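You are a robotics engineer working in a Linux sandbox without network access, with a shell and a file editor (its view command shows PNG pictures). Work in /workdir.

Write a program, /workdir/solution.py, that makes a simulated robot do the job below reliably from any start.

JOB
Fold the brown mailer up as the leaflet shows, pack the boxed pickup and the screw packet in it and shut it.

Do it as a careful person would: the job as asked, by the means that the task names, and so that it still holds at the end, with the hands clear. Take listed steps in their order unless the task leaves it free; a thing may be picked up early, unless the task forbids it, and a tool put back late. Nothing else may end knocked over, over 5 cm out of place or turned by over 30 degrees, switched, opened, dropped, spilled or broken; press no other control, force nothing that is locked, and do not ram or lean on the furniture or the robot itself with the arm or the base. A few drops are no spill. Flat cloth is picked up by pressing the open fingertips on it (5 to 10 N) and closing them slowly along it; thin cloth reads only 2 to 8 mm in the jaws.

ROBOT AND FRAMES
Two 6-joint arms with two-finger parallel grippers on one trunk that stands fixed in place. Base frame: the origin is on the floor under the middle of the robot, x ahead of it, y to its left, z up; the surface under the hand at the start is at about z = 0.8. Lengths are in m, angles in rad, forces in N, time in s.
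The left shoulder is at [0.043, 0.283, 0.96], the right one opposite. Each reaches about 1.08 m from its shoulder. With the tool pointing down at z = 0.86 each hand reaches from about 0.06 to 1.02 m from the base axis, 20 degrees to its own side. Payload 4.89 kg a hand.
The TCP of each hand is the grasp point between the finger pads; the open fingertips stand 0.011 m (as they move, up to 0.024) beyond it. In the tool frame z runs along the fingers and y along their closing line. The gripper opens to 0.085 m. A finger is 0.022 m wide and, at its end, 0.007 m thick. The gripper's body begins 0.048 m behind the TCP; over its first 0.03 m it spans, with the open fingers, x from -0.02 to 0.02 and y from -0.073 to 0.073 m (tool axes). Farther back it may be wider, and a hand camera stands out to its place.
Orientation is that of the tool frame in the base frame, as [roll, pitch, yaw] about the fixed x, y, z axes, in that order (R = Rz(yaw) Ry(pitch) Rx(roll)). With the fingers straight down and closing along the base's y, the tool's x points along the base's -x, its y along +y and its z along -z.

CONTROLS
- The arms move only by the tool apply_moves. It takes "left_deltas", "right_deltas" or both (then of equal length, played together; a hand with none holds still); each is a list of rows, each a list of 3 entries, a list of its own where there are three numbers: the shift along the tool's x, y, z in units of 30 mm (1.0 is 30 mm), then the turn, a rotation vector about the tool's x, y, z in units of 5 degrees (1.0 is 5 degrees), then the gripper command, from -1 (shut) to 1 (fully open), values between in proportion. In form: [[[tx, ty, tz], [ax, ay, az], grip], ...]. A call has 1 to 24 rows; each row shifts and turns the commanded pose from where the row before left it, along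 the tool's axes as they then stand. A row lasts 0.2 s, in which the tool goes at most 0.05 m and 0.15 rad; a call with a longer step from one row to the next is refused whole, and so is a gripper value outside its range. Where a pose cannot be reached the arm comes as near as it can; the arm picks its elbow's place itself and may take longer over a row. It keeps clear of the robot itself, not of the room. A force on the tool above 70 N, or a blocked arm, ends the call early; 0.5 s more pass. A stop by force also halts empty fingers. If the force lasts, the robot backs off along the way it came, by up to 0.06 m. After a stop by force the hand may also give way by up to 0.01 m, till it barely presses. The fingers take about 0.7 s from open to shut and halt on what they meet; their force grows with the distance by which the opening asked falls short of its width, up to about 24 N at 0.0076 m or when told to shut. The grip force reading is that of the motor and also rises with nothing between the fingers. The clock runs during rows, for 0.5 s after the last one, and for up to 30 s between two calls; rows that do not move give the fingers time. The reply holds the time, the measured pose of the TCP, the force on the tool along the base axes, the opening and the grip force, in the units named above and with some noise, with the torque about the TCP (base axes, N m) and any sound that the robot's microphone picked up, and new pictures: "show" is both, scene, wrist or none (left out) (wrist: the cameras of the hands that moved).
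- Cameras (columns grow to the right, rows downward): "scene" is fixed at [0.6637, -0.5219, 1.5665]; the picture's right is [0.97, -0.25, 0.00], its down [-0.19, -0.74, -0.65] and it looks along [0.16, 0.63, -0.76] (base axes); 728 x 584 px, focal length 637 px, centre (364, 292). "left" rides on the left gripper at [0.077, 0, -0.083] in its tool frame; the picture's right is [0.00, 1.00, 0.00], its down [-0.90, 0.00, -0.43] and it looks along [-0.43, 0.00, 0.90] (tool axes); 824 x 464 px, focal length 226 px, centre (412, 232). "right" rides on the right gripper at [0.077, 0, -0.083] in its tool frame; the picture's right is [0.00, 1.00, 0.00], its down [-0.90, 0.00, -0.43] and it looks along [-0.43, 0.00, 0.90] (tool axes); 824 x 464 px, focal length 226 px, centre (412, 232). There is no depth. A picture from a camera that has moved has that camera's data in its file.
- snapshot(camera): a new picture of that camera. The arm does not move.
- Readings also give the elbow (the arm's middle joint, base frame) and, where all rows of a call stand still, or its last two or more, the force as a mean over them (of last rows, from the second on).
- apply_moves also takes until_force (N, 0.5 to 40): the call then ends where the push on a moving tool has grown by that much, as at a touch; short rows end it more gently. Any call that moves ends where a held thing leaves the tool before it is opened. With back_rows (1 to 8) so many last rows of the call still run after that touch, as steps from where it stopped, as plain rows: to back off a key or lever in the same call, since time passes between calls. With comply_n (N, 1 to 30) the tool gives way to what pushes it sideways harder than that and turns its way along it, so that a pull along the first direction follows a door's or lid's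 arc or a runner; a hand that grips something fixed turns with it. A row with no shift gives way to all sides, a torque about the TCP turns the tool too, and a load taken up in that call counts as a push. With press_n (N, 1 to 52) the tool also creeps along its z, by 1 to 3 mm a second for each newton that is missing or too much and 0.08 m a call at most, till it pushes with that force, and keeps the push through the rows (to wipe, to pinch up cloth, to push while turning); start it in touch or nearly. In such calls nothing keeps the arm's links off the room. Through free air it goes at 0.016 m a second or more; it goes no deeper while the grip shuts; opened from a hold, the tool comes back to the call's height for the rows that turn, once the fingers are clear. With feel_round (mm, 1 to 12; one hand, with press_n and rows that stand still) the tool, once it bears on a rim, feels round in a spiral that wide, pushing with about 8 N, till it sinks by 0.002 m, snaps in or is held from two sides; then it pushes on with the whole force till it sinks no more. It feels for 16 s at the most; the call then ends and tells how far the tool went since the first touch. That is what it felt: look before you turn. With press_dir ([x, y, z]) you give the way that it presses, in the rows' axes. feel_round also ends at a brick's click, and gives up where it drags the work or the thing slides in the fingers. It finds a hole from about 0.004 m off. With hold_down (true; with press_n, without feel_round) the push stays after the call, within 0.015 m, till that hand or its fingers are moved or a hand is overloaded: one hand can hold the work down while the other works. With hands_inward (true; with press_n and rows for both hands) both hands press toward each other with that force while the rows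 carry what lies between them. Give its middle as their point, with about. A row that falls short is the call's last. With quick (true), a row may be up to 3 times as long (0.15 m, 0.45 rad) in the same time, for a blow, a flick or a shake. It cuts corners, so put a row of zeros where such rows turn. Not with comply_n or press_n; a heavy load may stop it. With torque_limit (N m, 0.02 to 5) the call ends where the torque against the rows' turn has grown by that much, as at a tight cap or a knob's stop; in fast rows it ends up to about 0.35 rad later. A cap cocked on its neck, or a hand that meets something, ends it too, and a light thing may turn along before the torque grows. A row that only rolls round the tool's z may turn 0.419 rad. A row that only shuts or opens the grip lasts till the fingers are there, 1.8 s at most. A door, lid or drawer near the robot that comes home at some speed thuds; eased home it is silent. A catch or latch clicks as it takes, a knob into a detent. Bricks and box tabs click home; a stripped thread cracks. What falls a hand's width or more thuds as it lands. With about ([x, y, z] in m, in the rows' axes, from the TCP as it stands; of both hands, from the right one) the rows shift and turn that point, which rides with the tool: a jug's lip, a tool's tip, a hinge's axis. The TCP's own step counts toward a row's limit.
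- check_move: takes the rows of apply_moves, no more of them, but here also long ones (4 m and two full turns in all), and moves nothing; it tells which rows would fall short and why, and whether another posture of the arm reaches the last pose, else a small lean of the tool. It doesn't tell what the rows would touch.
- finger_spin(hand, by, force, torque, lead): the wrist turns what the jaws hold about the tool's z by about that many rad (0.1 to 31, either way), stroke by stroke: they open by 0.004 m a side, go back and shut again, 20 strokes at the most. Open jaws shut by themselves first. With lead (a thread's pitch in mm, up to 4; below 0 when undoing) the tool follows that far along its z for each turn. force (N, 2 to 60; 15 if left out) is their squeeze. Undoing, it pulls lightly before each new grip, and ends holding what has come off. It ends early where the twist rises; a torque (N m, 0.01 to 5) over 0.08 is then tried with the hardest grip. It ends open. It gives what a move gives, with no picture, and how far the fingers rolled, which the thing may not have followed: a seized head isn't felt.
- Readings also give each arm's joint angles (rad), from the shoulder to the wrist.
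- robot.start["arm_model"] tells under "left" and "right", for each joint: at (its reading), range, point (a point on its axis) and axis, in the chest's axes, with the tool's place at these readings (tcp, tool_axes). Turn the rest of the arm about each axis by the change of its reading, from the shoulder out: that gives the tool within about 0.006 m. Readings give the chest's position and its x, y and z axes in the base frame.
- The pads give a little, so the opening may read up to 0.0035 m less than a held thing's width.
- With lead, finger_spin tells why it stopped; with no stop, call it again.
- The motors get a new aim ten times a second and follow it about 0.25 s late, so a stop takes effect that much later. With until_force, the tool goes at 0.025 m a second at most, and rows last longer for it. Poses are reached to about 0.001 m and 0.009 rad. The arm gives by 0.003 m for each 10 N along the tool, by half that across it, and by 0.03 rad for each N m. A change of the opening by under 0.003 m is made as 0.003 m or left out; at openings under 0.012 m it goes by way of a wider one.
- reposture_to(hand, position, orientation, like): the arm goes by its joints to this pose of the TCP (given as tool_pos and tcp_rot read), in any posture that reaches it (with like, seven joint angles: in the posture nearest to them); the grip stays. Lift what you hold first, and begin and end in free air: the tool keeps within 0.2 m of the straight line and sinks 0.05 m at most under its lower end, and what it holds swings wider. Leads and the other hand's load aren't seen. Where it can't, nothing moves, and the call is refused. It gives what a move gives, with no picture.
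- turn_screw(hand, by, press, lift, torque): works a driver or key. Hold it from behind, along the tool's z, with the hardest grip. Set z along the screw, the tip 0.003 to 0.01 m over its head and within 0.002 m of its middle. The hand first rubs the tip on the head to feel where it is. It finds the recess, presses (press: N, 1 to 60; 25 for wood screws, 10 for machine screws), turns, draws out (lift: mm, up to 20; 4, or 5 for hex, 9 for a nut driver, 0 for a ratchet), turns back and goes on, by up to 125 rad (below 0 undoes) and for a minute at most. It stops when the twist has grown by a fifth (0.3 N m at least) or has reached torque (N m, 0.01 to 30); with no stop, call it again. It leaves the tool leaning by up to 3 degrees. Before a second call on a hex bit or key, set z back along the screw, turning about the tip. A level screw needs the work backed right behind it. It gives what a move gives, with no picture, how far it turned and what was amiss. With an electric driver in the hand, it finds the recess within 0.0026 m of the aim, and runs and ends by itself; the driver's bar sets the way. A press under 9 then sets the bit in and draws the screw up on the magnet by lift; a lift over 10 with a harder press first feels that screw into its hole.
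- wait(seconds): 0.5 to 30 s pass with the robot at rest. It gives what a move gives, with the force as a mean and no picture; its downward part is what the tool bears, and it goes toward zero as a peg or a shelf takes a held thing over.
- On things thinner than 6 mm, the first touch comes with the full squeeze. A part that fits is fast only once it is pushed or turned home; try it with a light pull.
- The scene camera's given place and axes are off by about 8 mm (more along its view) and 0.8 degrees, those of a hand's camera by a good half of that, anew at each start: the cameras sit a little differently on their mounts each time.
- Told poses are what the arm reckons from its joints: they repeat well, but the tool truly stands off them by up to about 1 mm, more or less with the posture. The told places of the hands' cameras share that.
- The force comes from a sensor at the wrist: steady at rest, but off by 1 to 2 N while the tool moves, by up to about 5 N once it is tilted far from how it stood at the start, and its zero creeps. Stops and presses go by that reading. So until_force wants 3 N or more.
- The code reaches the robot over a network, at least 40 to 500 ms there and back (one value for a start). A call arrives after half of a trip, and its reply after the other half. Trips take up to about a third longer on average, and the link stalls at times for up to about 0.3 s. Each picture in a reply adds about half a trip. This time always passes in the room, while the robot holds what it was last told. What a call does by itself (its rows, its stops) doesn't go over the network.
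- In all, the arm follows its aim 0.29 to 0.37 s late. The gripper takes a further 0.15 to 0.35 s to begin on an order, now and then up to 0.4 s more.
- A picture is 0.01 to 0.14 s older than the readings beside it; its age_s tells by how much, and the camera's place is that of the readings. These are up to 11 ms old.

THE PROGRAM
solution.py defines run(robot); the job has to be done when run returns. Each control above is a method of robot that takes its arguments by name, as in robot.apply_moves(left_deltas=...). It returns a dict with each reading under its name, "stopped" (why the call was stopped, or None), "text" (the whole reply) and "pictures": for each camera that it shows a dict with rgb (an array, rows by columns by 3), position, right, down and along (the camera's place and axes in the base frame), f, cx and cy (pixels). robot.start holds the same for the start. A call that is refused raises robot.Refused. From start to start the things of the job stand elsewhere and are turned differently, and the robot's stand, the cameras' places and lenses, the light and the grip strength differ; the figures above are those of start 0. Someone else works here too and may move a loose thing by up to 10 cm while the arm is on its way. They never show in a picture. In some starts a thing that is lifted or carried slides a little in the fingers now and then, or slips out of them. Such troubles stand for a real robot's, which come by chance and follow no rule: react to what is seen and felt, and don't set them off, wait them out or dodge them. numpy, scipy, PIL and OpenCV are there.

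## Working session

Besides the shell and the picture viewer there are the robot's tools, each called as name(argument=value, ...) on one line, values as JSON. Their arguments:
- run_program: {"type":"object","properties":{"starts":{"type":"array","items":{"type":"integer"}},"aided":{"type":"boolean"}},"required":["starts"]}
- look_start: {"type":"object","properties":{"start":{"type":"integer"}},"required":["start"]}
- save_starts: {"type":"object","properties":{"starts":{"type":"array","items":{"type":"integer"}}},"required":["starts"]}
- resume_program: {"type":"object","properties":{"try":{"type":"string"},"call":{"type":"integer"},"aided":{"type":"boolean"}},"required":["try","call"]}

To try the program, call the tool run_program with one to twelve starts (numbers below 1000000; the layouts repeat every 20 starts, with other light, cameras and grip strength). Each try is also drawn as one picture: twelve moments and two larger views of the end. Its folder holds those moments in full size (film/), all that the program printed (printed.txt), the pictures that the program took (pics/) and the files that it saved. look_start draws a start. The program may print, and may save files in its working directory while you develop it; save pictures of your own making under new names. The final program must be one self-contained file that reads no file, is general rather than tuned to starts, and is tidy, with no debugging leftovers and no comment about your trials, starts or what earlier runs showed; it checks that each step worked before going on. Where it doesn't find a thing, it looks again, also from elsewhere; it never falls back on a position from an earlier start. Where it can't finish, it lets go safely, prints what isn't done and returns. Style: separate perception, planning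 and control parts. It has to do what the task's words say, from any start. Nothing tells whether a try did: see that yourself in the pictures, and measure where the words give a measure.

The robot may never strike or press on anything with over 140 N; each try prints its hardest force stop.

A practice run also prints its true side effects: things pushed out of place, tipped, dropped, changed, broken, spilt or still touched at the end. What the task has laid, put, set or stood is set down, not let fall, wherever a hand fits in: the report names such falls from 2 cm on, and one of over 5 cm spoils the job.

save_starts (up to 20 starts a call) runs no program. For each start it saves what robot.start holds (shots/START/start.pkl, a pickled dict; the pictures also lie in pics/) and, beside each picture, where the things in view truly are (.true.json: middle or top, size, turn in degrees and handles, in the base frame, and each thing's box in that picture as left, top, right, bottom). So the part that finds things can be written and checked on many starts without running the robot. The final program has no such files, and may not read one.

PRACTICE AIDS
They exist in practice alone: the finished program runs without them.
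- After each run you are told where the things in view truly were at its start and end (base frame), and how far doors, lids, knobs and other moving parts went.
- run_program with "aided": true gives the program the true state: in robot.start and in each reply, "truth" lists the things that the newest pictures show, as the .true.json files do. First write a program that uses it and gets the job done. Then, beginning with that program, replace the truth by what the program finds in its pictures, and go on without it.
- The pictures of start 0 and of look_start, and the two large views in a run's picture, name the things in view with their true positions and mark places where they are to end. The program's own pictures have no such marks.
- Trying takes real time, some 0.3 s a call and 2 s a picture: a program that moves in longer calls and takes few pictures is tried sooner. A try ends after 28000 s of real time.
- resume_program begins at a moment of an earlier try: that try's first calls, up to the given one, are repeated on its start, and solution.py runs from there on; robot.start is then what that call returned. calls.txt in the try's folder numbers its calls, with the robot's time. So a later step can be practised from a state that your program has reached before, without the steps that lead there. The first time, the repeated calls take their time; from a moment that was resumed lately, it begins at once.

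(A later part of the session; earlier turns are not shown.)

run_program(starts=[15,5,12,8], aided=true)

```text
start 15: the program ran to its end; ended at 1248 s after 526 calls; force stops 0; side effects: none; picture: runs/047_start15/film.png
truly, at the start (base frame, m): brown mailer middle [0.61, 0.149, 0.801], turned 104.0 degrees; boxed pickup middle [0.697, 0.432, 0.809], turned -85.0 degrees; brown mailer inside top [0.606, 0.148, 0.803], turned 104.0 degrees; screw packet middle [0.788, 0.024, 0.808], turned -70.0 degrees; brown mailer left back ear middle [0.563, 0.029, 0.801], turned to 0.0 degrees (shut 90.0, open 0.0); brown mailer left inner wall middle [0.654, -0.029, 0.801], turned to -0.0 degrees (shut 90.0, open 0.0); brown mailer left lid wing middle [0.488, 0.017, 0.801], turned to 0.0 degrees (shut 90.0, open 0.0); brown mailer left wall top middle [0.647, 0.002, 0.801], turned to -0.0 degrees (shut 90.0, open 0.0); brown mailer left outer wall middle [0.639, 0.034, 0.801], turned to -0.0 degrees (shut 90.0, open 0.0); brown mailer back wall middle [0.536, 0.13, 0.801], turned to -0.0 degrees (shut 90.0, open 0.0); brown mailer left front ear middle [0.708, 0.065, 0.801], turned to -0.0 degrees (shut 90.0, open 0.0); brown mailer lid middle [0.464, 0.112, 0.801], turned to -0.0 degrees (shut 90.0, open 0.0); bench tuner switch middle [0.827, 0.477, 0.845], turned to -0.0 degrees (shut 0.0, open 50.0); brown mailer tuck flap middle [0.396, 0.095, 0.801], turned to -0.0 degrees (shut 90.0, open 0.0); brown mailer right inner wall middle [0.566, 0.326, 0.801], turned to -0.0 degrees (shut 90.0, open 0.0); brown mailer right wall top middle [0.574, 0.295, 0.801], turned to -0.0 degrees (shut 90.0, open 0.0)
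truly, at the end (base frame, m): brown mailer right wall top middle [0.515, -0.088, 0.861], turned to 80.2 degrees (shut 90.0, open 0.0); brown mailer left wall top middle [0.516, 0.082, 0.861], turned to 89.5 degrees (shut 90.0, open 0.0); brown mailer right lid wing middle [0.516, -0.08, 0.839], turned to 89.5 degrees (shut 90.0, open 0.0); brown mailer left outer wall middle [0.516, 0.085, 0.831], turned to 89.5 degrees (shut 90.0, open 0.0); brown mailer right outer wall middle [0.515, -0.092, 0.831], turned to 89.6 degrees (shut 90.0, open 0.0); brown mailer left lid wing middle [0.517, 0.073, 0.839], turned to 92.6 degrees (shut 90.0, open 0.0); brown mailer right inner wall middle [0.515, -0.084, 0.833], turned to 99.0 degrees (shut 90.0, open 0.0); brown mailer left inner wall middle [0.516, 0.078, 0.832], turned to 89.8 degrees (shut 90.0, open 0.0); felt polishing block middle [0.702, -0.278, 0.818], turned -79.0 degrees; brown mailer lid middle [0.516, -0.003, 0.86], turned to 89.0 degrees (shut 90.0, open 0.0); brown mailer back wall middle [0.562, -0.003, 0.831], turned to 91.2 degrees (shut 90.0, open 0.0); brown mailer tuck flap middle [0.472, -0.003, 0.834], turned to 90.6 degrees (shut 90.0, open 0.0); brown mailer front wall middle [0.469, -0.003, 0.831], turned to 89.2 degrees (shut 90.0, open 0.0); open wax tin middle [0.859, -0.246, 0.81], turned -79.0 degrees; bench tuner switch middle [0.827, 0.477, 0.845], turned to -0.0 degrees (shut 0.0, open 50.0); mailer leaflet middle [0.965, 0.12, 0.943], turned -78.0 degrees
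truly, parts that move: brown mailer left back ear turns from 90 (shut) to 0 (open) degrees: 0 at the start, -16.5 to 157.4 on the way, 89.4 at the end; brown mailer left inner wall turns from 90 (shut) to 0 (open) degrees: -0 at the start, -0 to 106.9 on the way, 89.8 at the end; brown mailer left lid wing turns from 90 (shut) to 0 (open) degrees: 0 at the start, 0 to 163.8 on the way, 92.6 at the end; brown mailer left wall top turns from 90 (shut) to 0 (open) degrees: -0 at the start, -0.3 to 98 on the way, 89.5 at the end; brown mailer left outer wall turns from 90 (shut) to 0 (open) degrees: -0 at the start, -0.5 to 90.4 on the way, 89.5 at the end; brown mailer back wall turns from 90 (shut) to 0 (open) degrees: -0 at the start, -0 to 143.6 on the way, 91.2 at the end; brown mailer left front ear turns from 90 (shut) to 0 (open) degrees: -0 at the start, -24.2 to 163.6 on the way, 89.4 at the end; brown mailer lid turns from 90 (shut) to 0 (open) degrees: -0 at the start, -61.8 to 89 on the way, 89 at the end
edge 294 yaw 11.2 z 800.0 #22; hook #35 d(2 -10 -2); hook #48 d(-21 -10 -18); hook #62 d(-38 8 -30); hook #76 d(-23 13 -30); hook #90 d(-6 5 -8); hook #104 d(0 7 -0); hook #118; hook #133 fw=43; front #151 fw=87 rfe=-13 lfe=-12; carry1 #165; back1 #192 bw=42; back2 #212 bw=86 rbe=-4 lbe=-6; carry2 #226; earsR #249 fw=76 bw=76 rfe=89 rbe=78; earsL #272 lfe=87 lbe=78; liftR #293 fw=87 row=43; sideR #324 bw=90 row=89 rwt=92/80 riw=97 #311 click; liftL #345 low=42; sideL #377 low=88 lwt=97/90 liw=93 #362 lost #363 click; bend #394 l=-31; pack1 #419; pack2 #443; wingR #462 rlw=89; tuck #480 tf=73; wingL #502 llw=92; shut #515 l=89 tf=83 #506 lost; shut #526;

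start 5: the program ran to its end; ended at 1422 s after 557 calls; force stops 0; side effects: none; picture: runs/047_start5/film.png
truly, at the start (base frame, m): brown mailer middle [0.768, -0.108, 0.801], turned 79.0 degrees; boxed pickup middle [0.915, 0.114, 0.809], turned -78.0 degrees; brown mailer inside top [0.764, -0.107, 0.803], turned 79.0 degrees; screw packet middle [0.909, -0.337, 0.808], turned -118.0 degrees; brown mailer left lid wing middle [0.602, -0.175, 0.801], turned to 0.0 degrees (shut 90.0, open 0.0); brown mailer left back ear middle [0.675, -0.196, 0.801], turned to 0.0 degrees (shut 90.0, open 0.0); brown mailer left inner wall middle [0.733, -0.287, 0.801], turned to -0.0 degrees (shut 90.0, open 0.0); brown mailer left wall top middle [0.739, -0.256, 0.801], turned to -0.0 degrees (shut 90.0, open 0.0); brown mailer left outer wall middle [0.746, -0.223, 0.801], turned to -0.0 degrees (shut 90.0, open 0.0); nine-volt battery middle [0.716, 0.555, 0.812], turned -92.0 degrees; brown mailer lid middle [0.62, -0.079, 0.801], turned to -0.0 degrees (shut 90.0, open 0.0); brown mailer tuck flap middle [0.551, -0.065, 0.801], turned to -0.0 degrees (shut 90.0, open 0.0); nine-volt battery middle [0.718, 0.625, 0.812], turned -92.0 degrees; brown mailer back wall middle [0.693, -0.093, 0.801], turned to -0.0 degrees (shut 90.0, open 0.0); battery tray middle [0.741, 0.591, 0.808], turned -92.0 degrees; brown mailer left front ear middle [0.821, -0.225, 0.801], turned to -0.0 degrees (shut 90.0, open 0.0)
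truly, at the end (base frame, m): brown mailer middle [0.522, -0.009, 0.801], turned -94.0 degrees; boxed pickup middle [0.518, -0.005, 0.812], turned -93.0 degrees; screw packet middle [0.52, -0.006, 0.829], turned -92.0 degrees; brown mailer left lid wing middle [0.524, 0.067, 0.872], turned to 94.0 degrees (shut 90.0, open 0.0); brown mailer left wall top middle [0.527, 0.076, 0.861], turned to 89.4 degrees (shut 90.0, open 0.0); brown mailer right lid wing middle [0.514, -0.085, 0.872], turned to 91.1 degrees (shut 90.0, open 0.0); brown mailer right wall top middle [0.516, -0.094, 0.861], turned to 88.1 degrees (shut 90.0, open 0.0); brown mailer left outer wall middle [0.527, 0.08, 0.831], turned to 89.5 degrees (shut 90.0, open 0.0); brown mailer right outer wall middle [0.516, -0.097, 0.831], turned to 89.5 degrees (shut 90.0, open 0.0); brown mailer lid middle [0.532, -0.009, 0.889], turned to 50.2 degrees (shut 90.0, open 0.0); brown mailer tuck flap middle [0.472, -0.006, 0.908], turned to 58.3 degrees (shut 90.0, open 0.0); brown mailer back wall middle [0.567, -0.012, 0.831], turned to 91.2 degrees (shut 90.0, open 0.0); brown mailer front wall middle [0.476, -0.006, 0.831], turned to 90.8 degrees (shut 90.0, open 0.0); nine-volt battery middle [0.716, 0.555, 0.812], turned -92.0 degrees
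truly, parts that move: brown mailer left lid wing turns from 90 (shut) to 0 (open) degrees: 0 at the start, -0.4 to 165.6 on the way, 94 at the end; brown mailer left back ear turns from 90 (shut) to 0 (open) degrees: 0 at the start, -24.7 to 160.7 on the way, 89.4 at the end; brown mailer left inner wall turns from 90 (shut) to 0 (open) degrees: -0 at the start, -0 to 108.5 on the way, 89.9 at the end; brown mailer left wall top turns from 90 (shut) to 0 (open) degrees: -0 at the start, -0.4 to 98.6 on the way, 89.4 at the end; brown mailer left outer wall turns from 90 (shut) to 0 (open) degrees: -0 at the start, -0.6 to 90.4 on the way, 89.5 at the end; brown mailer lid turns from 90 (shut) to 0 (open) degrees: -0 at the start, -61.5 to 85.6 on the way, 50.2 at the end; brown mailer tuck flap turns from 90 (shut) to 0 (open) degrees: -0 at the start, -4 to 126.4 on the way, 58.3 at the end; brown mailer back wall turns from 90 (shut) to 0 (open) degrees: -0 at the start, -0 to 146.7 on the way, 91.2 at the end
edge 392 yaw -2.0 z 800.0 #22; hook #36 d(2 -8 2); hook #49 d(15 -8 15); hook #62 d(28 5 29); hook #75 d(18 8 26); hook #87 d(6 3 9); hook #100 d(1 14 4); hook #113 d(1 3 1); hook #128 fw=44; front #146 fw=88 rfe=-12 lfe=-14; back1 #173 bw=42; back2 #193 bw=88 rbe=-12 lbe=-11; carry2 #207; earsR #230 fw=79 bw=77 rfe=90 rbe=86; earsL #253 lfe=89 lbe=85; liftR #274 fw=87 row=44; sideR #314 bw=89 row=89 rwt=100/88 riw=89 #296 lost #301 click; liftL #335 low=44; sideL #372 low=88 lwt=99/90 liw=91 #352 lost #357 lost #359 click; bend #389 l=-32; pack1 #413; pack2 #437; wingR #456 rlw=91; tuck #474 tf=76; wingL #496 llw=94; shut #509 d(-1 -21 -2) l=23 tf=65 F47; While trying to shut the lid: the tuck flap isn't inside the front wall
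shut #515; shut #527 d(0 14 -0) fw=94 l=48; While trying to shut the lid: the tuck flap isn't inside the front wall
shut #533; shut #545 d(-0 22 3); While trying to shut the lid: the tuck flap isn't inside the front wall
shut #551; While trying to shut the lid: the tuck flap isn't inside the front wall
shut #557; FAILED shut Trouble('4 attempts to shut the lid failed') [('carry_out', 1419)] []

start 12: the program ran to its end; ended at 1216 s after 441 calls; force stops 0; side effects: none; picture: runs/047_start12/film.png
truly, at the start (base frame, m): brown mailer middle [0.712, 0.116, 0.801], turned -62.0 degrees; boxed pickup middle [0.875, 0.375, 0.809], turned -68.0 degrees; brown mailer inside top [0.715, 0.118, 0.803], turned -62.0 degrees; screw packet middle [0.955, -0.07, 0.808], turned -82.0 degrees; brown mailer left inner wall middle [0.626, 0.278, 0.801], turned to -0.0 degrees (shut 90.0, open 0.0); brown mailer left front ear middle [0.597, 0.174, 0.801], turned to -0.0 degrees (shut 90.0, open 0.0); brown mailer left wall top middle [0.641, 0.249, 0.801], turned to -0.0 degrees (shut 90.0, open 0.0); brown mailer left outer wall middle [0.656, 0.22, 0.801], turned to -0.0 degrees (shut 90.0, open 0.0); brown mailer left back ear middle [0.728, 0.244, 0.801], turned to 0.0 degrees (shut 90.0, open 0.0); brown mailer front wall middle [0.645, 0.081, 0.801], turned to -0.0 degrees (shut 90.0, open 0.0); brown mailer right front ear middle [0.695, -0.011, 0.801], turned to -0.0 degrees (shut 90.0, open 0.0); brown mailer left lid wing middle [0.798, 0.273, 0.801], turned to 0.0 degrees (shut 90.0, open 0.0); brown mailer back wall middle [0.779, 0.152, 0.801], turned to -0.0 degrees (shut 90.0, open 0.0); strings drawer middle [0.535, 0.448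, 0.671], slid to 0.0 (shut 0.0, open 0.336); brown mailer right wall top middle [0.783, -0.017, 0.801], turned to -0.0 degrees (shut 90.0, open 0.0); brown mailer right inner wall middle [0.798, -0.045, 0.801], turned to -0.0 degrees (shut 90.0, open 0.0)
truly, at the end (base frame, m): brown mailer left wall top middle [0.484, 0.078, 0.861], turned to 89.9 degrees (shut 90.0, open 0.0); brown mailer right wall top middle [0.478, -0.092, 0.861], turned to 85.2 degrees (shut 90.0, open 0.0); brown mailer left outer wall middle [0.484, 0.082, 0.831], turned to 89.5 degrees (shut 90.0, open 0.0); brown mailer left lid wing middle [0.485, 0.069, 0.838], turned to 93.3 degrees (shut 90.0, open 0.0); brown mailer right outer wall middle [0.478, -0.095, 0.831], turned to 89.5 degrees (shut 90.0, open 0.0); brown mailer right lid wing middle [0.48, -0.084, 0.838], turned to 90.8 degrees (shut 90.0, open 0.0); brown mailer left inner wall middle [0.484, 0.075, 0.832], turned to 89.4 degrees (shut 90.0, open 0.0); brown mailer right inner wall middle [0.479, -0.088, 0.832], turned to 94.1 degrees (shut 90.0, open 0.0); brown mailer lid middle [0.482, -0.007, 0.859], turned to 90.5 degrees (shut 90.0, open 0.0); brown mailer back wall middle [0.527, -0.008, 0.831], turned to 91.2 degrees (shut 90.0, open 0.0); brown mailer tuck flap middle [0.437, -0.005, 0.832], turned to 89.1 degrees (shut 90.0, open 0.0); brown mailer front wall middle [0.435, -0.005, 0.831], turned to 89.2 degrees (shut 90.0, open 0.0); cloths drawer middle [0.623, -0.126, 0.671], slid to 0.0 (shut 0.0, open 0.336); felt polishing block middle [0.81, -0.35, 0.818], turned -81.0 degrees; strings drawer middle [0.535, 0.448, 0.671], slid to 0.0 (shut 0.0, open 0.336)
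truly, parts that move: brown mailer left inner wall turns from 90 (shut) to 0 (open) degrees: -0 at the start, -0 to 107.8 on the way, 89.4 at the end; brown mailer left front ear turns from 90 (shut) to 0 (open) degrees: -0 at the start, -29.4 to 167.9 on the way, 89.4 at the end; brown mailer left wall top turns from 90 (shut) to 0 (open) degrees: -0 at the start, -0.4 to 98.5 on the way, 89.9 at the end; brown mailer left outer wall turns from 90 (shut) to 0 (open) degrees: -0 at the start, -0.5 to 90.4 on the way, 89.5 at the end; brown mailer left back ear turns from 90 (shut) to 0 (open) degrees: 0 at the start, -22 to 163.2 on the way, 89.4 at the end; brown mailer front wall turns from 90 (shut) to 0 (open) degrees: -0 at the start, -0 to 147.3 on the way, 89.2 at the end; brown mailer right front ear turns from 90 (shut) to 0 (open) degrees: -0 at the start, -29.4 to 159.7 on the way, 89.4 at the end; brown mailer left lid wing turns from 90 (shut) to 0 (open) degrees: 0 at the start, -0.8 to 163.7 on the way, 93.3 at the end
edge 408 yaw 8.4 z 800.0 #22; hook #35 d(3 24 4); hook #48 d(1 3 1); hook #63 fw=44; front #81 fw=88 rfe=-15 lfe=-15; carry1 #95; back1 #122 bw=42; back2 #142 bw=87 rbe=-9 lbe=-8; earsR #165 fw=79 bw=76 rfe=88 rbe=86; earsL #188 lfe=91 lbe=86; liftR #209 fw=88 row=44; sideR #240 bw=89 row=89 rwt=94/85 riw=96 #227 click; liftL #261 low=44; sideL #293 low=89 lwt=96/90 liw=94/89 #278 lost #279 click; bend #310 l=-32; pack1 #334; pack2 #358; wingR #377 d(3 -2 -0) rlw=91; tuck #395 tf=75; wingL #417 d(-0 -4 0) llw=93; shut #430 d(2 -3 -1) l=90 tf=86; shut #441;

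start 8: the program ran to its end; ended at 1200 s after 491 calls; force stops 0; side effects: none; picture: runs/047_start8/film.png
truly, at the start (base frame, m): brown mailer middle [0.621, -0.18, 0.801], turned -65.0 degrees; boxed pickup middle [0.813, 0.12, 0.809], turned -96.0 degrees; brown mailer inside top [0.625, -0.178, 0.803], turned -65.0 degrees; screw packet middle [0.787, -0.29, 0.808], turned -101.0 degrees; felt polishing block middle [0.578, -0.541, 0.818], turned -96.0 degrees; brown mailer right inner wall middle [0.699, -0.346, 0.801], turned to -0.0 degrees (shut 90.0, open 0.0); open wax tin middle [0.737, -0.557, 0.81], turned -96.0 degrees; brown mailer right wall top middle [0.685, -0.317, 0.801], turned to -0.0 degrees (shut 90.0, open 0.0); brown mailer right front ear middle [0.599, -0.307, 0.801], turned to -0.0 degrees (shut 90.0, open 0.0); brown mailer right outer wall middle [0.671, -0.287, 0.801], turned to -0.0 degrees (shut 90.0, open 0.0); nine-volt battery middle [0.659, 0.61, 0.812], turned -96.0 degrees; brown mailer right back ear middle [0.733, -0.244, 0.801], turned to 0.0 degrees (shut 90.0, open 0.0); brown mailer front wall middle [0.553, -0.212, 0.801], turned to -0.0 degrees (shut 90.0, open 0.0); nine-volt battery middle [0.666, 0.679, 0.812], turned -96.0 degrees; fret rubber middle [0.899, -0.427, 1.292], turned -88.0 degrees; battery tray middle [0.686, 0.644, 0.808], turned -96.0 degrees
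truly, at the end (base frame, m): brown mailer right wall top middle [0.499, -0.089, 0.861], turned to 88.8 degrees (shut 90.0, open 0.0); brown mailer left wall top middle [0.5, 0.081, 0.861], turned to 89.9 degrees (shut 90.0, open 0.0); brown mailer right outer wall middle [0.499, -0.093, 0.831], turned to 89.5 degrees (shut 90.0, open 0.0); brown mailer right lid wing middle [0.5, -0.081, 0.838], turned to 90.4 degrees (shut 90.0, open 0.0); brown mailer left outer wall middle [0.5, 0.084, 0.831], turned to 89.5 degrees (shut 90.0, open 0.0); brown mailer right inner wall middle [0.499, -0.086, 0.832], turned to 90.5 degrees (shut 90.0, open 0.0); brown mailer left lid wing middle [0.501, 0.072, 0.838], turned to 91.5 degrees (shut 90.0, open 0.0); brown mailer left inner wall middle [0.5, 0.077, 0.832], turned to 89.4 degrees (shut 90.0, open 0.0); brown mailer lid middle [0.5, -0.004, 0.86], turned to 90.0 degrees (shut 90.0, open 0.0); brown mailer back wall middle [0.545, -0.004, 0.831], turned to 91.1 degrees (shut 90.0, open 0.0); brown mailer tuck flap middle [0.455, -0.004, 0.833], turned to 89.6 degrees (shut 90.0, open 0.0); brown mailer front wall middle [0.452, -0.004, 0.831], turned to 89.2 degrees (shut 90.0, open 0.0); strings drawer middle [0.509, 0.3, 0.671], slid to 0.0 (shut 0.0, open 0.336); felt polishing block middle [0.578, -0.541, 0.818], turned -96.0 degrees; bench tuner switch middle [0.92, 0.143, 0.845], turned to -0.0 degrees (shut 0.0, open 50.0); mailer leaflet middle [0.955, -0.222, 0.943], turned -95.0 degrees
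truly, parts that move: brown mailer right inner wall turns from 90 (shut) to 0 (open) degrees: -0 at the start, -0 to 103.9 on the way, 90.5 at the end; brown mailer right wall top turns from 90 (shut) to 0 (open) degrees: -0 at the start, -0 to 95.3 on the way, 88.8 at the end; brown mailer right front ear turns from 90 (shut) to 0 (open) degrees: -0 at the start, -27.9 to 160.2 on the way, 89.4 at the end; brown mailer right outer wall turns from 90 (shut) to 0 (open) degrees: -0 at the start, -0 to 90.4 on the way, 89.5 at the end; brown mailer right back ear turns from 90 (shut) to 0 (open) degrees: 0 at the start, -20.8 to 156.2 on the way, 89.4 at the end; brown mailer front wall turns from 90 (shut) to 0 (open) degrees: -0 at the start, -0 to 146.8 on the way, 89.2 at the end; brown mailer left front ear turns from 90 (shut) to 0 (open) degrees: -0 at the start, -27.9 to 165.7 on the way, 89.4 at the end; brown mailer left outer wall turns from 90 (shut) to 0 (open) degrees: -0 at the start, -0.5 to 90.4 on the way, 89.5 at the end
edge 290 yaw -5.6 z 800.0 #22; hook #36 d(11 7 -1); hook #50 d(4 3 4); hook #64 d(-0 9 1); hook #78; hook #93 fw=44; front #111 fw=89 rfe=-14 lfe=-16; carry1 #125; back1 #152 bw=42; back2 #172 bw=87 rbe=-8 lbe=-7; carry2 #186; earsR #209 fw=77 bw=75 rfe=87 rbe=79; earsL #232 lfe=90 lbe=87; liftR #253 fw=88 row=43; sideR #285 bw=90 row=89 rwt=96/89 riw=95/90 #270 lost #271 click; liftL #306 low=44; sideL #343 low=89 lwt=100/90 liw=90 #324 lost #329 click #329 lost; bend #360 l=-31; pack1 #384; pack2 #408; wingR #427 rlw=90; tuck #445 tf=75; wingL #467 llw=92; shut #480 d(1 -7 -1) l=90 tf=82; shut #491;
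```

```bash
cd /workdir && ls && wc -l src/* && cat src/50_job.py
```

```text
dev
old
pics
runs
shots
solution.py
src
st
start0
view
   84 src/10_geometry.py
   57 src/20_mailer.py
  385 src/30_perception.py
  289 src/35_planning.py
  133 src/40_arms.py
  485 src/50_job.py
 1433 total
Step = namedtuple("Step", "name do done")
ATTEMPTS = 4


class Job:
    """The steps of the leaflet. Each is done from a fresh look and checked by the next."""

    def __init__(self, robot):
        self.arms, self.eyes = Arms(robot), Eyes(robot)
        self.shoulders = {side: 1000 * np.array(robot.start["arm_model"][name]["point"][1], float)
                          for side, name in HAND.items()}
        self.level = BENCH_HEIGHT
        self.bench = self.mailer = self.last_seen = None
        self.packed = []

    def frame(self, side=RIGHT):
        return Frame((*self.mailer.frame.origin[:2], self.level), self.mailer.frame.yaw, side)

    def ahead(self, side):
        return Frame(self.level * Z, -90, side)

    def fold(self, name):
        return self.mailer.folds[name]

    def expect(self, folds):
        self.mailer = refolded(self.mailer, folds)

    def expect_at(self, place):
        self.mailer = self.mailer._replace(frame=Frame((*place.origin[:2], self.mailer.frame.origin[2]), place.yaw))

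    # Looking

    def travel(self, goals):
        """Up, across above everything that is being folded, and down to the goals."""
        self.arms.move_both({side: [raised(pose, max(0, self.level + 245 - pose.position[2]))
                                    for pose in (self.arms.told[side], goal)] + [goal]
                             for side, goal in goals.items()})

    def views_from(self, frame, stations):
        views = []
        for point, lean, opening in stations:
            self.travel({side: frame.seen_from(side).pose(point, attitude(*lean), opening) for side in HAND})
            views += self.eyes.views()
        return views

    def over_mailer(self, nearest, farthest, offset=0.0):
        x, y, _ = self.frame().moved(*HUB).origin
        return Frame((np.clip(x + offset, nearest, farthest), np.clip(y, -150, 150), self.level), -90)

    def survey(self):
        """Find the blank, calibrate the cameras on it, and find the edge of the bench."""
        for x, y in ((0, 0), (50, 40), (-50, -30), (0, 80)):
            wide = self.views_from(self.ahead(RIGHT).moved(x, y), SURVEY_STATIONS)
            self.mailer = find_blank(wide[-2:])
            close = self.views_from(self.over_mailer(430, 760), CALIBRATION_STATIONS)
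            mounts, blank = calibrate(self.mailer, close)
            if not all(shows(blank, close[first:first + 2]) for first in range(0, len(close), 2)):
                continue
            for view in wide:
                view.remount(mounts[view.side])
            self.eyes.mounts, self.mailer, self.last_seen = mounts, blank, blank
            # The pictures give the bench's height to a few mm; where they agree, the told one is finer.
            height = blank.frame.origin[2]
            self.level = BENCH_HEIGHT if abs(height - BENCH_HEIGHT) < 5 else height
            self.bench = find_bench(wide[:-2], height)
            if self.bench:
                return
        raise Trouble("the blank or the edge of the bench isn't to be seen")

    def look(self):
        for offset in (0, 100, -100):
            stand = self.over_mailer(400, 690, offset)
            views = self.views_from(stand, look_stations(stand))
            found = track_mailer(self.last_seen, self.mailer, views)
            if found:
                self.mailer = self.last_seen = found
                self.packed = [item for item in (PICKUP, SCREWS)
                               if all(lies_in(item, found.frame, view) for view in views[-2:])]
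                return
        raise Trouble("the mailer isn't to be seen")

    def glance(self, side):
        if has_moved(self.mailer, self.eyes.view(side)):
            raise Trouble("the mailer isn't where it was")

    def spot(self, item, near=None):
        fits = [fit for fit in spot_item(item, self.eyes.view(item.hand), self.level)
                if fit[0] > 0.7 or (near and fit[0] > 0.6 and fit[1].near(near, 20, 360))]
        return max(fits, key=lambda fit: fit[0])[1] if fits else None

    def find(self, item):
        for point, lean, opening in ITEM_STATIONS:
            self.travel({item.hand: self.ahead(item.hand).pose(point, attitude(*lean), opening)})
            place = self.spot(item)
            if place:
                return place
        raise Trouble(f"the {item.name} isn't to be seen")

    # Ways of handling card

    def drag(self, paths, force):
        """Press shut fingertips on what lies under the paths' beginnings and draw it along them."""
        arms = self.arms
        free = {side: arms.force(side)[2] for side in paths}
        height = {side: -0.5 for side in paths}
        for _ in range(8):
            arms.move_both({side: [raised(paths[side][0], height[side])] * 3 for side in paths}, STEADY)
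            missing = {side: force - (arms.force(side)[2] - free[side]) for side in paths}
            if max(map(abs, missing.values())) < force / 5:
                break
            height = {side: height[side] - missing[side] / 3 for side in paths}
        arms.move_both({side: [raised(pose, height[side]) for pose in paths[side][1:]] for side in paths}, STEADY)
        arms.move_both({side: raised(arms.told[side], 30) for side in paths}, STEADY)

    def hold_down(self, side, x, y, lean=(28, 0, 0), push=11):
        pose = holding_pose(self.frame(side), x, y, lean)
        self.arms.move(side, [raised(pose, 130), raised(pose, 80)])
        self.glance(-side)
        self.press_down(side, pose, push)

    def press_down(self, side, pose, push=11):
        self.arms.move(side, raised(pose, 5), STEADY)
        self.arms.move(side, raised(pose, -push), CREEP)

    def lift_off(self, side):
        self.arms.shift(side, 100 * Z, STEADY)

    def pinch(self, side, pose, far=50, farther=120):
        self.arms.move(side, [drawn_back(pose, farther), drawn_back(pose, far)])
        if not self.arms.holding:
            self.glance(-side)
        self.arms.move(side, pose, STEADY)
        self.arms.grip(side, 0)
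        self.arms.holding[side] = None

    def pinch_front(self, side):
        self.pinch(side, drawn_back(front_pinch(self.frame(side), self.fold("front wall"), 30), 1))

    def unpinch(self, side, far=90):
        del self.arms.holding[side]
        self.arms.grip(side, 25)
        self.arms.back_out(side, far)

    def push(self, side, path, back_to, pace=SLOW, dwell=0):
        """Fold along the path, let the crease set, then let the panel spring back against the finger."""
        self.arms.move(side, path[0], STEADY)
        self.arms.move(side, path, pace)
        if dwell:
            self.arms.rest(dwell)
        self.arms.move(side, path[back_to:][::-1], STEADY)

    def set_down(self, side, lowest):
        """Lower a held item until it bears on something, and let go of it."""
        grasp = self.arms.holding.pop(side)
        self.arms.move(side, lowest, CREEP, feel=3.5)
        self.arms.shift(side, 1.5 * Z)
        self.arms.grip(side, grasp.width + 4)
        self.arms.shift(side, 60 * Z, STEADY)

    def let_go(self):
        """Leave whatever the hands are at, gently: first the working hand, then the holding one."""
        arms = self.arms
        for side in sorted(HAND, key=lambda hand: hand in arms.holding):
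            pose = arms.told[side]
            with suppress(Trouble):
                if arms.holding.get(side) and arms.measured(side).opening > pose.opening + 3:
                    self.set_down(side, raised(pose, self.level + tip_reach(pose.opening) + 3 - pose.position[2]))
                elif pose.position[2] < self.level + 200:
                    arms.holding.pop(side, None)
                    arms.grip(side, max(pose.opening, 25))
                    arms.back_out(side, 70)
        arms.holding.clear()

    # The steps

    def slide_to_edge(self):
        for _ in range(12):
            stroke = next_slide(self.frame(), self.bench)
            if stroke is None:
                return
            start, end = stroke
            paths = {side: slide_path(start, end, side) for side in HAND}
            self.arms.move_both({side: raised(path[0], 60) for side, path in paths.items()})
            self.glance(RIGHT)
            self.drag(paths, 10)
            self.expect_at(Frame(end.origin, self.frame().yaw + end.yaw - start.yaw).moved(-HUB[0], -HUB[1]))
            self.look()
        raise Trouble("the blank doesn't slide to the edge of the bench")

    def lift_front(self):
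        self.slide_to_edge()
        path = hook_front_path(self.frame())
        self.hold_down(LEFT, 15, 3, (28, 6, 0))
        self.arms.move(RIGHT, [raised(path[0], 120), raised(path[0], 35)])
        if self.arms.move(RIGHT, path[0], SLOW, feel=6):
            self.bench = self.bench.moved(y=-15)
            raise Trouble("the front wall doesn't overhang the bench")
        self.arms.move(RIGHT, path[1:], SLOW)
        self.lift_off(LEFT)
        self.expect({"front wall": 47})

    def crease_front(self):
        path = crease_front_path(self.frame())
        self.hold_down(LEFT, 15, 32, (28, 14, 0), 10)
        self.expect({"front wall": 88, "left front ear": -18, "right front ear": -18})
        self.arms.move(RIGHT, [raised(path[0], 110), raised(path[0], 45)])
        self.push(RIGHT, path, 0, dwell=12)
        self.lift_off(LEFT)

    def carry(self, place):
        front = self.fold("front wall")
        self.pinch_front(LEFT)
        self.arms.move(LEFT, front_pinch(self.frame(LEFT), front, lift=2), SLOW)
        self.expect_at(place)
        self.arms.move(LEFT, [front_pinch(self.frame(LEFT), front, lift=lift) for lift in (2, 0)], STEADY)
        self.unpinch(LEFT)

    def lift_back(self):
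        """Tilt the blank by its front wall, get a finger under the lid, and swing that up."""
        arms, frame, front = self.arms, self.frame(LEFT), self.fold("front wall")
        under, up = lift_back_paths(self.frame())
        hold = holding_pose(frame, 35, -24, (0, -12, -90))
        self.pinch_front(LEFT)
        self.expect({"back wall": 43})
        arms.move(LEFT, front_pinch(frame, front, lift=2), SLOW)
        arms.move(LEFT, [front_pinch(frame, front - 14 * third, lift=2 + 2.7 * third) for third in (1, 2, 3)], SLOW)
        arms.move(RIGHT, [raised(under[0], 130), raised(under[0], 30)])
        arms.move(RIGHT, under, STEADY)
        arms.move(LEFT, [front_pinch(frame, front - 25, lift=5), front_pinch(frame, front - 8)], SLOW)
        self.unpinch(LEFT, 50)
        arms.move(LEFT, [raised(hold, 130), raised(hold, 80)])
        self.press_down(LEFT, hold)
        self.push(RIGHT, up, 4, BRISK)
        arms.shift(RIGHT, self.frame().axes @ (60, 20, 0))
        arms.move(RIGHT, lookout(self.frame()))
        self.lift_off(LEFT)

    def crease_back(self):
        path = crease_back_path(self.frame(), self.fold("back wall"))
        self.hold_down(LEFT, 165, 0)
        self.expect({"back wall": 86, "left back ear": -10, "right back ear": -10})
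        self.arms.move(RIGHT, [self.frame().pose((60, 150, 260), attitude(12, 0, -90)), raised(path[0], 60)])
        self.push(RIGHT, path, 4, BRISK, dwell=14)
        self.arms.back_out(RIGHT, 70)
        self.lift_off(LEFT)

    def open_ears(self, side):
        return [end for end, name in END.items() if self.fold(f"{HAND[side]} {name} ear") < 68]

    def fold_ears(self, side):
        self.hold_down(-side, 40, -6, (22, -1, 0))
        for end in self.open_ears(side):
            path = ear_path(self.frame(side), end, self.fold(END[end] + " wall"))
            self.expect({f"{HAND[side]} {END[end]} ear": 84})
            self.arms.move(side, [raised(drawn_back(path[0], 60), 60), drawn_back(path[0], 60)])
            self.push(side, path, 12)
            self.arms.back_out(side, 80)
        self.lift_off(-side)

    def lift_side(self, side):
        """Tip the mailer by its front wall, get a finger under the side flap, and swing that up."""
        arms, other, front = self.arms, self.frame(-side), self.fold("front wall")
        under, up = lift_side_paths(self.frame(side))
        sag = 0 if self.locked(-side) else 18
        self.pinch_front(-side)
        self.expect({HAND[side] + " outer wall": 42})
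        arms.move(-side, [front_pinch(other, front - sag / 2, lift=15, roll=4),
                          front_pinch(other, front - sag, lift=30 + sag / 3, roll=8)], SLOW)
        arms.move(side, under[:2])
        arms.move(side, under[2:], STEADY)
        arms.move(-side, [front_pinch(other, front), front_pinch(other, 89 + sag / 2, lift=-2)], SLOW)
        self.push(side, up, 3)
        arms.back_out(side, 60)
        self.unpinch(-side, 70)

    def locked(self, side):
        outer, top, inner = map(self.fold, side_folds(side, LOCKED))
        return outer > 80 and top + inner > 155

    def roll_side(self, side):
        """The tab only finds its slot while the front and back walls stand square."""
        arms, frame = self.arms, self.frame(side)
        curled = self.fold(HAND[side] + " inner wall") > 25
        over, down = roll_again_paths(frame) if curled else roll_paths(frame)
        square = stand_back_path(frame, 50, min(self.fold("back wall"), 82), 100)
        self.pinch_front(-side)
        self.expect({**side_folds(side, LOCKED), "front wall": 88, "back wall": 88})
        arms.move(-side, front_pinch(self.frame(-side), 90, lift=-2), SLOW)
        self.travel({side: raised(square[0], 25)})
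        self.push(side, square, 1, STEADY)
        self.travel({side: lookout(frame)})
        arms.move(side, [raised(over[0], 70)] * 2)
        arms.move(side, over[0], STEADY)
        arms.move(side, over, SLOW)
        arms.clicked = False
        arms.move(side, down, CREEP)
        self.lock_tab(side)
        self.unpinch(-side)

    def lock_tab(self, side):
        """Stroke the double wall downward until its tab clicks home; then seat it."""
        arms, frame = self.arms, self.frame(side)
        for opening in (9.8, 10.6, 9.0, 10.2, 8.0):
            arms.move(side, [astride(frame, 76, 15, 16)] + [astride(frame, 80, 19, opening)] * 3, SLOW)
            if arms.measured(side).opening > 25:
                arms.grip(side, 70)
                raise Trouble("the inner wall is jammed")
            arms.move(side, [astride(frame, 80, 4, opening)] * 4, Pace(1.5, 1))
            if arms.clicked:
                break
        arms.move(side, [astride(frame, 72, 9, 25)] * 3)
        arms.back_out(side, 80)
        if arms.clicked:
            top = frame.pose((80, -20, 62), attitude(0, -6, 0))
            arms.move(side, [raised(top, 25)] * 4)
            arms.move(side, raised(top, -6), CREEP)
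            arms.move(side, raised(top, 25), STEADY)

    def bend_lid_back(self):
        """The lid has to lean back to leave room for the packing hand."""
        path = bend_lid_path(self.frame(LEFT))
        self.pinch_front(RIGHT)
        self.expect({"lid": -30})
        self.arms.move(LEFT, [raised(self.arms.told[LEFT], 60), raised(path[0], 70)])
        self.push(LEFT, path, 4, BRISK)
        self.unpinch(RIGHT)

    def draw_nearer(self, item, place):
        path = draw_nearer_path(item, place, self.shoulders[item.hand])
        self.arms.move(item.hand, [drawn_back(path[0], 120), raised(path[0], 40)])
        self.drag({item.hand: path}, 6)

    def reach_for(self, item):
        """Come down over an item in stages, and begin again whenever it is seen elsewhere."""
        side, place = item.hand, None
        for _ in range(6):
            place = place or self.find(item)
            grasp = plan_grasp(item, place, self.shoulders[side])
            if not self.arms.reaches(side, raised(grasp.pose, 70)):
                self.draw_nearer(item, place)
                place = None
                continue
            self.arms.move(side, grasp.hover)
            aimed, place = place, self.spot(item, place)
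            if not (place and place.alike(aimed, 15, 10)):
                continue
            self.arms.move(side, raised(plan_grasp(item, place, self.shoulders[side]).pose, 40))
            aimed, place = place, self.spot(item, place)
            if place and place.alike(aimed, 6, 5):
                return plan_grasp(item, place, self.shoulders[side])
            self.arms.move(side, grasp.hover)
        raise Trouble(f"the {item.name} can't be reached")

    def pack(self, item):
        arms, side = self.arms, item.hand
        grasp = self.reach_for(item)
        way = way_into_box(self.frame(side), grasp)
        arms.move(side, grasp.pose, STEADY)
        arms.grip(side, way[0].opening)
        if abs(arms.measured(side).opening - grasp.width) > 6:
            arms.grip(side, grasp.pose.opening)
            raise Trouble(f"the {item.name} isn't between the fingers")
        arms.holding[side] = grasp
        arms.shift(side, 40 * Z, STEADY)
        arms.move(side, way[:1], CARRYING)
        self.glance(-side)
        arms.move(side, way[1:-1], CARRYING)
        arms.move(side, raised(way[-1], 36), STEADY)
        self.set_down(side, way[-1])

    def fold_wing(self, side, dwell):
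        """A wing has to stay square by itself to pass the side wall; the longer held, the more it sets."""
        name, path = HAND[side] + " lid wing", wing_path(self.frame(side), self.fold("lid"))
        if self.fold(name) > 70:
            dwell = np.clip((89 - self.fold(name)) / 3, 0.5, 4)
        self.expect({name: 89})
        self.arms.move(side, [drawn_back(path[0], 60), drawn_back(path[0], 30)])
        self.push(side, path, 11, dwell=dwell)
        self.arms.back_out(side, 50)

    def fold_right_wing(self):
        self.pinch(LEFT, lid_pinch(self.frame(LEFT), self.fold("lid")), 85, 115)
        self.fold_wing(RIGHT, 0.8)
        self.unpinch(LEFT)

    def fold_tuck(self):
        path = tuck_path(self.frame(), self.fold("lid"))
        self.pinch(LEFT, lid_pinch(self.frame(LEFT), self.fold("lid")), 85, 115)
        self.expect({"tuck flap": 66})
        self.travel({RIGHT: raised(path[0], 55)})
        self.push(RIGHT, path + path[-1:] * 8, 9)
        self.arms.shift(RIGHT, 40 * Z, STEADY)
        self.unpinch(LEFT)

    def fold_left_wing(self):
        pose = tuck_pinch(self.frame(), self.fold("lid"), self.fold("tuck flap"))
        self.travel({RIGHT: drawn_back(pose, 75)})
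        self.pinch(RIGHT, pose, 45, 75)
        self.arms.shift(RIGHT, -2 * Z)
        self.fold_wing(LEFT, 2.0)
        self.arms.shift(RIGHT, 2 * Z)
        self.unpinch(RIGHT, 55)

    def swing_lid_in(self):
        side = RIGHT if wrapped(self.frame().yaw) < -86 else LEFT
        catch, swing, press = shut_paths(self.frame(side), self.fold("lid"))
        self.travel({side: raised(catch[0], 40)})
        self.glance(-side)
        self.expect({"lid": 87, "tuck flap": 92})
        self.arms.move(side, catch + swing, SLOW)
        self.arms.move(side, press, CREEP)
        self.arms.shift(side, 40 * Z, SLOW)

    def tucked_in(self):
        return self.fold("lid") + self.fold("tuck flap") > 166

    def shut_lid(self):
        if self.fold("lid") < 50:
            self.swing_lid_in()
            self.look()
        if not self.tucked_in():
            raise Trouble("the tuck flap isn't inside the front wall")
        path = press_home_path(self.frame(), self.fold("lid"))
        self.arms.move(RIGHT, raised(path[0], 40))
        self.glance(LEFT)
        self.expect({"lid": 90, "tuck flap": 90})
        self.arms.move(RIGHT, path[0], STEADY)
        self.arms.move(RIGHT, path, CREEP, feel=25)
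        self.lift_off(RIGHT)

    def steps(self):
        def folding(name, do, panel, low, high=180):
            return Step(name, do, lambda: low < self.fold(panel) < high)

        def placing(name, distance, deepest):
            place = work_place(self.bench, distance, deepest)
            return Step(name, partial(self.carry, place), lambda: self.frame().near(place, 25, 5))

        yield folding("lift the front wall", self.lift_front, "front wall", 28)
        yield folding("stand the front wall up", self.crease_front, "front wall", 74)
        yield placing("draw the blank in from the edge", 450, 190)
        yield folding("lift the back wall", self.lift_back, "back wall", 28)
        yield folding("stand the back wall up", self.crease_back, "back wall", 74)
        yield placing("bring the mailer between the hands", 510, 290)
        for side, hand in HAND.items():
            yield Step(f"fold the {hand} ears in", partial(self.fold_ears, side),
                       lambda side=side: not self.open_ears(side))
        for side, hand in HAND.items():
            yield folding(f"lift the {hand} side wall", partial(self.lift_side, side), f"{hand} outer wall", 32)
            yield Step(f"lock the {hand} side wall", partial(self.roll_side, side), partial(self.locked, side))
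        yield placing("set the box straight", 510, 290)
        yield folding("lean the lid back", self.bend_lid_back, "lid", -90, -18)
        for item in (PICKUP, SCREWS):
            yield Step(f"pack the {item.name}", partial(self.pack, item), lambda item=item: item in self.packed)
        yield folding("fold the lid's right wing", self.fold_right_wing, "right lid wing", 85.5)
        yield folding("fold the tuck flap", self.fold_tuck, "tuck flap", 50)
        yield folding("fold the lid's left wing", self.fold_left_wing, "left lid wing", 85.5)
        yield Step("shut the lid", self.shut_lid, lambda: self.fold("lid") > 85 and self.tucked_in())

    def carry_out(self, step):
        for _ in range(ATTEMPTS):
            if step.done():
                return
            try:
                step.do()
            except Trouble as trouble:
                print(f"While trying to {step.name}: {trouble}")
                self.let_go()
            self.look()
        if not step.done():
            raise Trouble(f"{ATTEMPTS} attempts to {step.name} failed")


def run(robot):
    job, steps = Job(robot), []
    try:
        job.survey()
        steps = list(job.steps())
        while steps:
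            job.carry_out(steps[0])
            del steps[0]
        print("The mailer is folded, packed and shut.")
    except (Trouble, robot.Refused) as trouble:
        job.let_go()
        print(f"Stopped: {trouble}. Not done: {', '.join(step.name for step in steps) or 'the whole job'}.")
```

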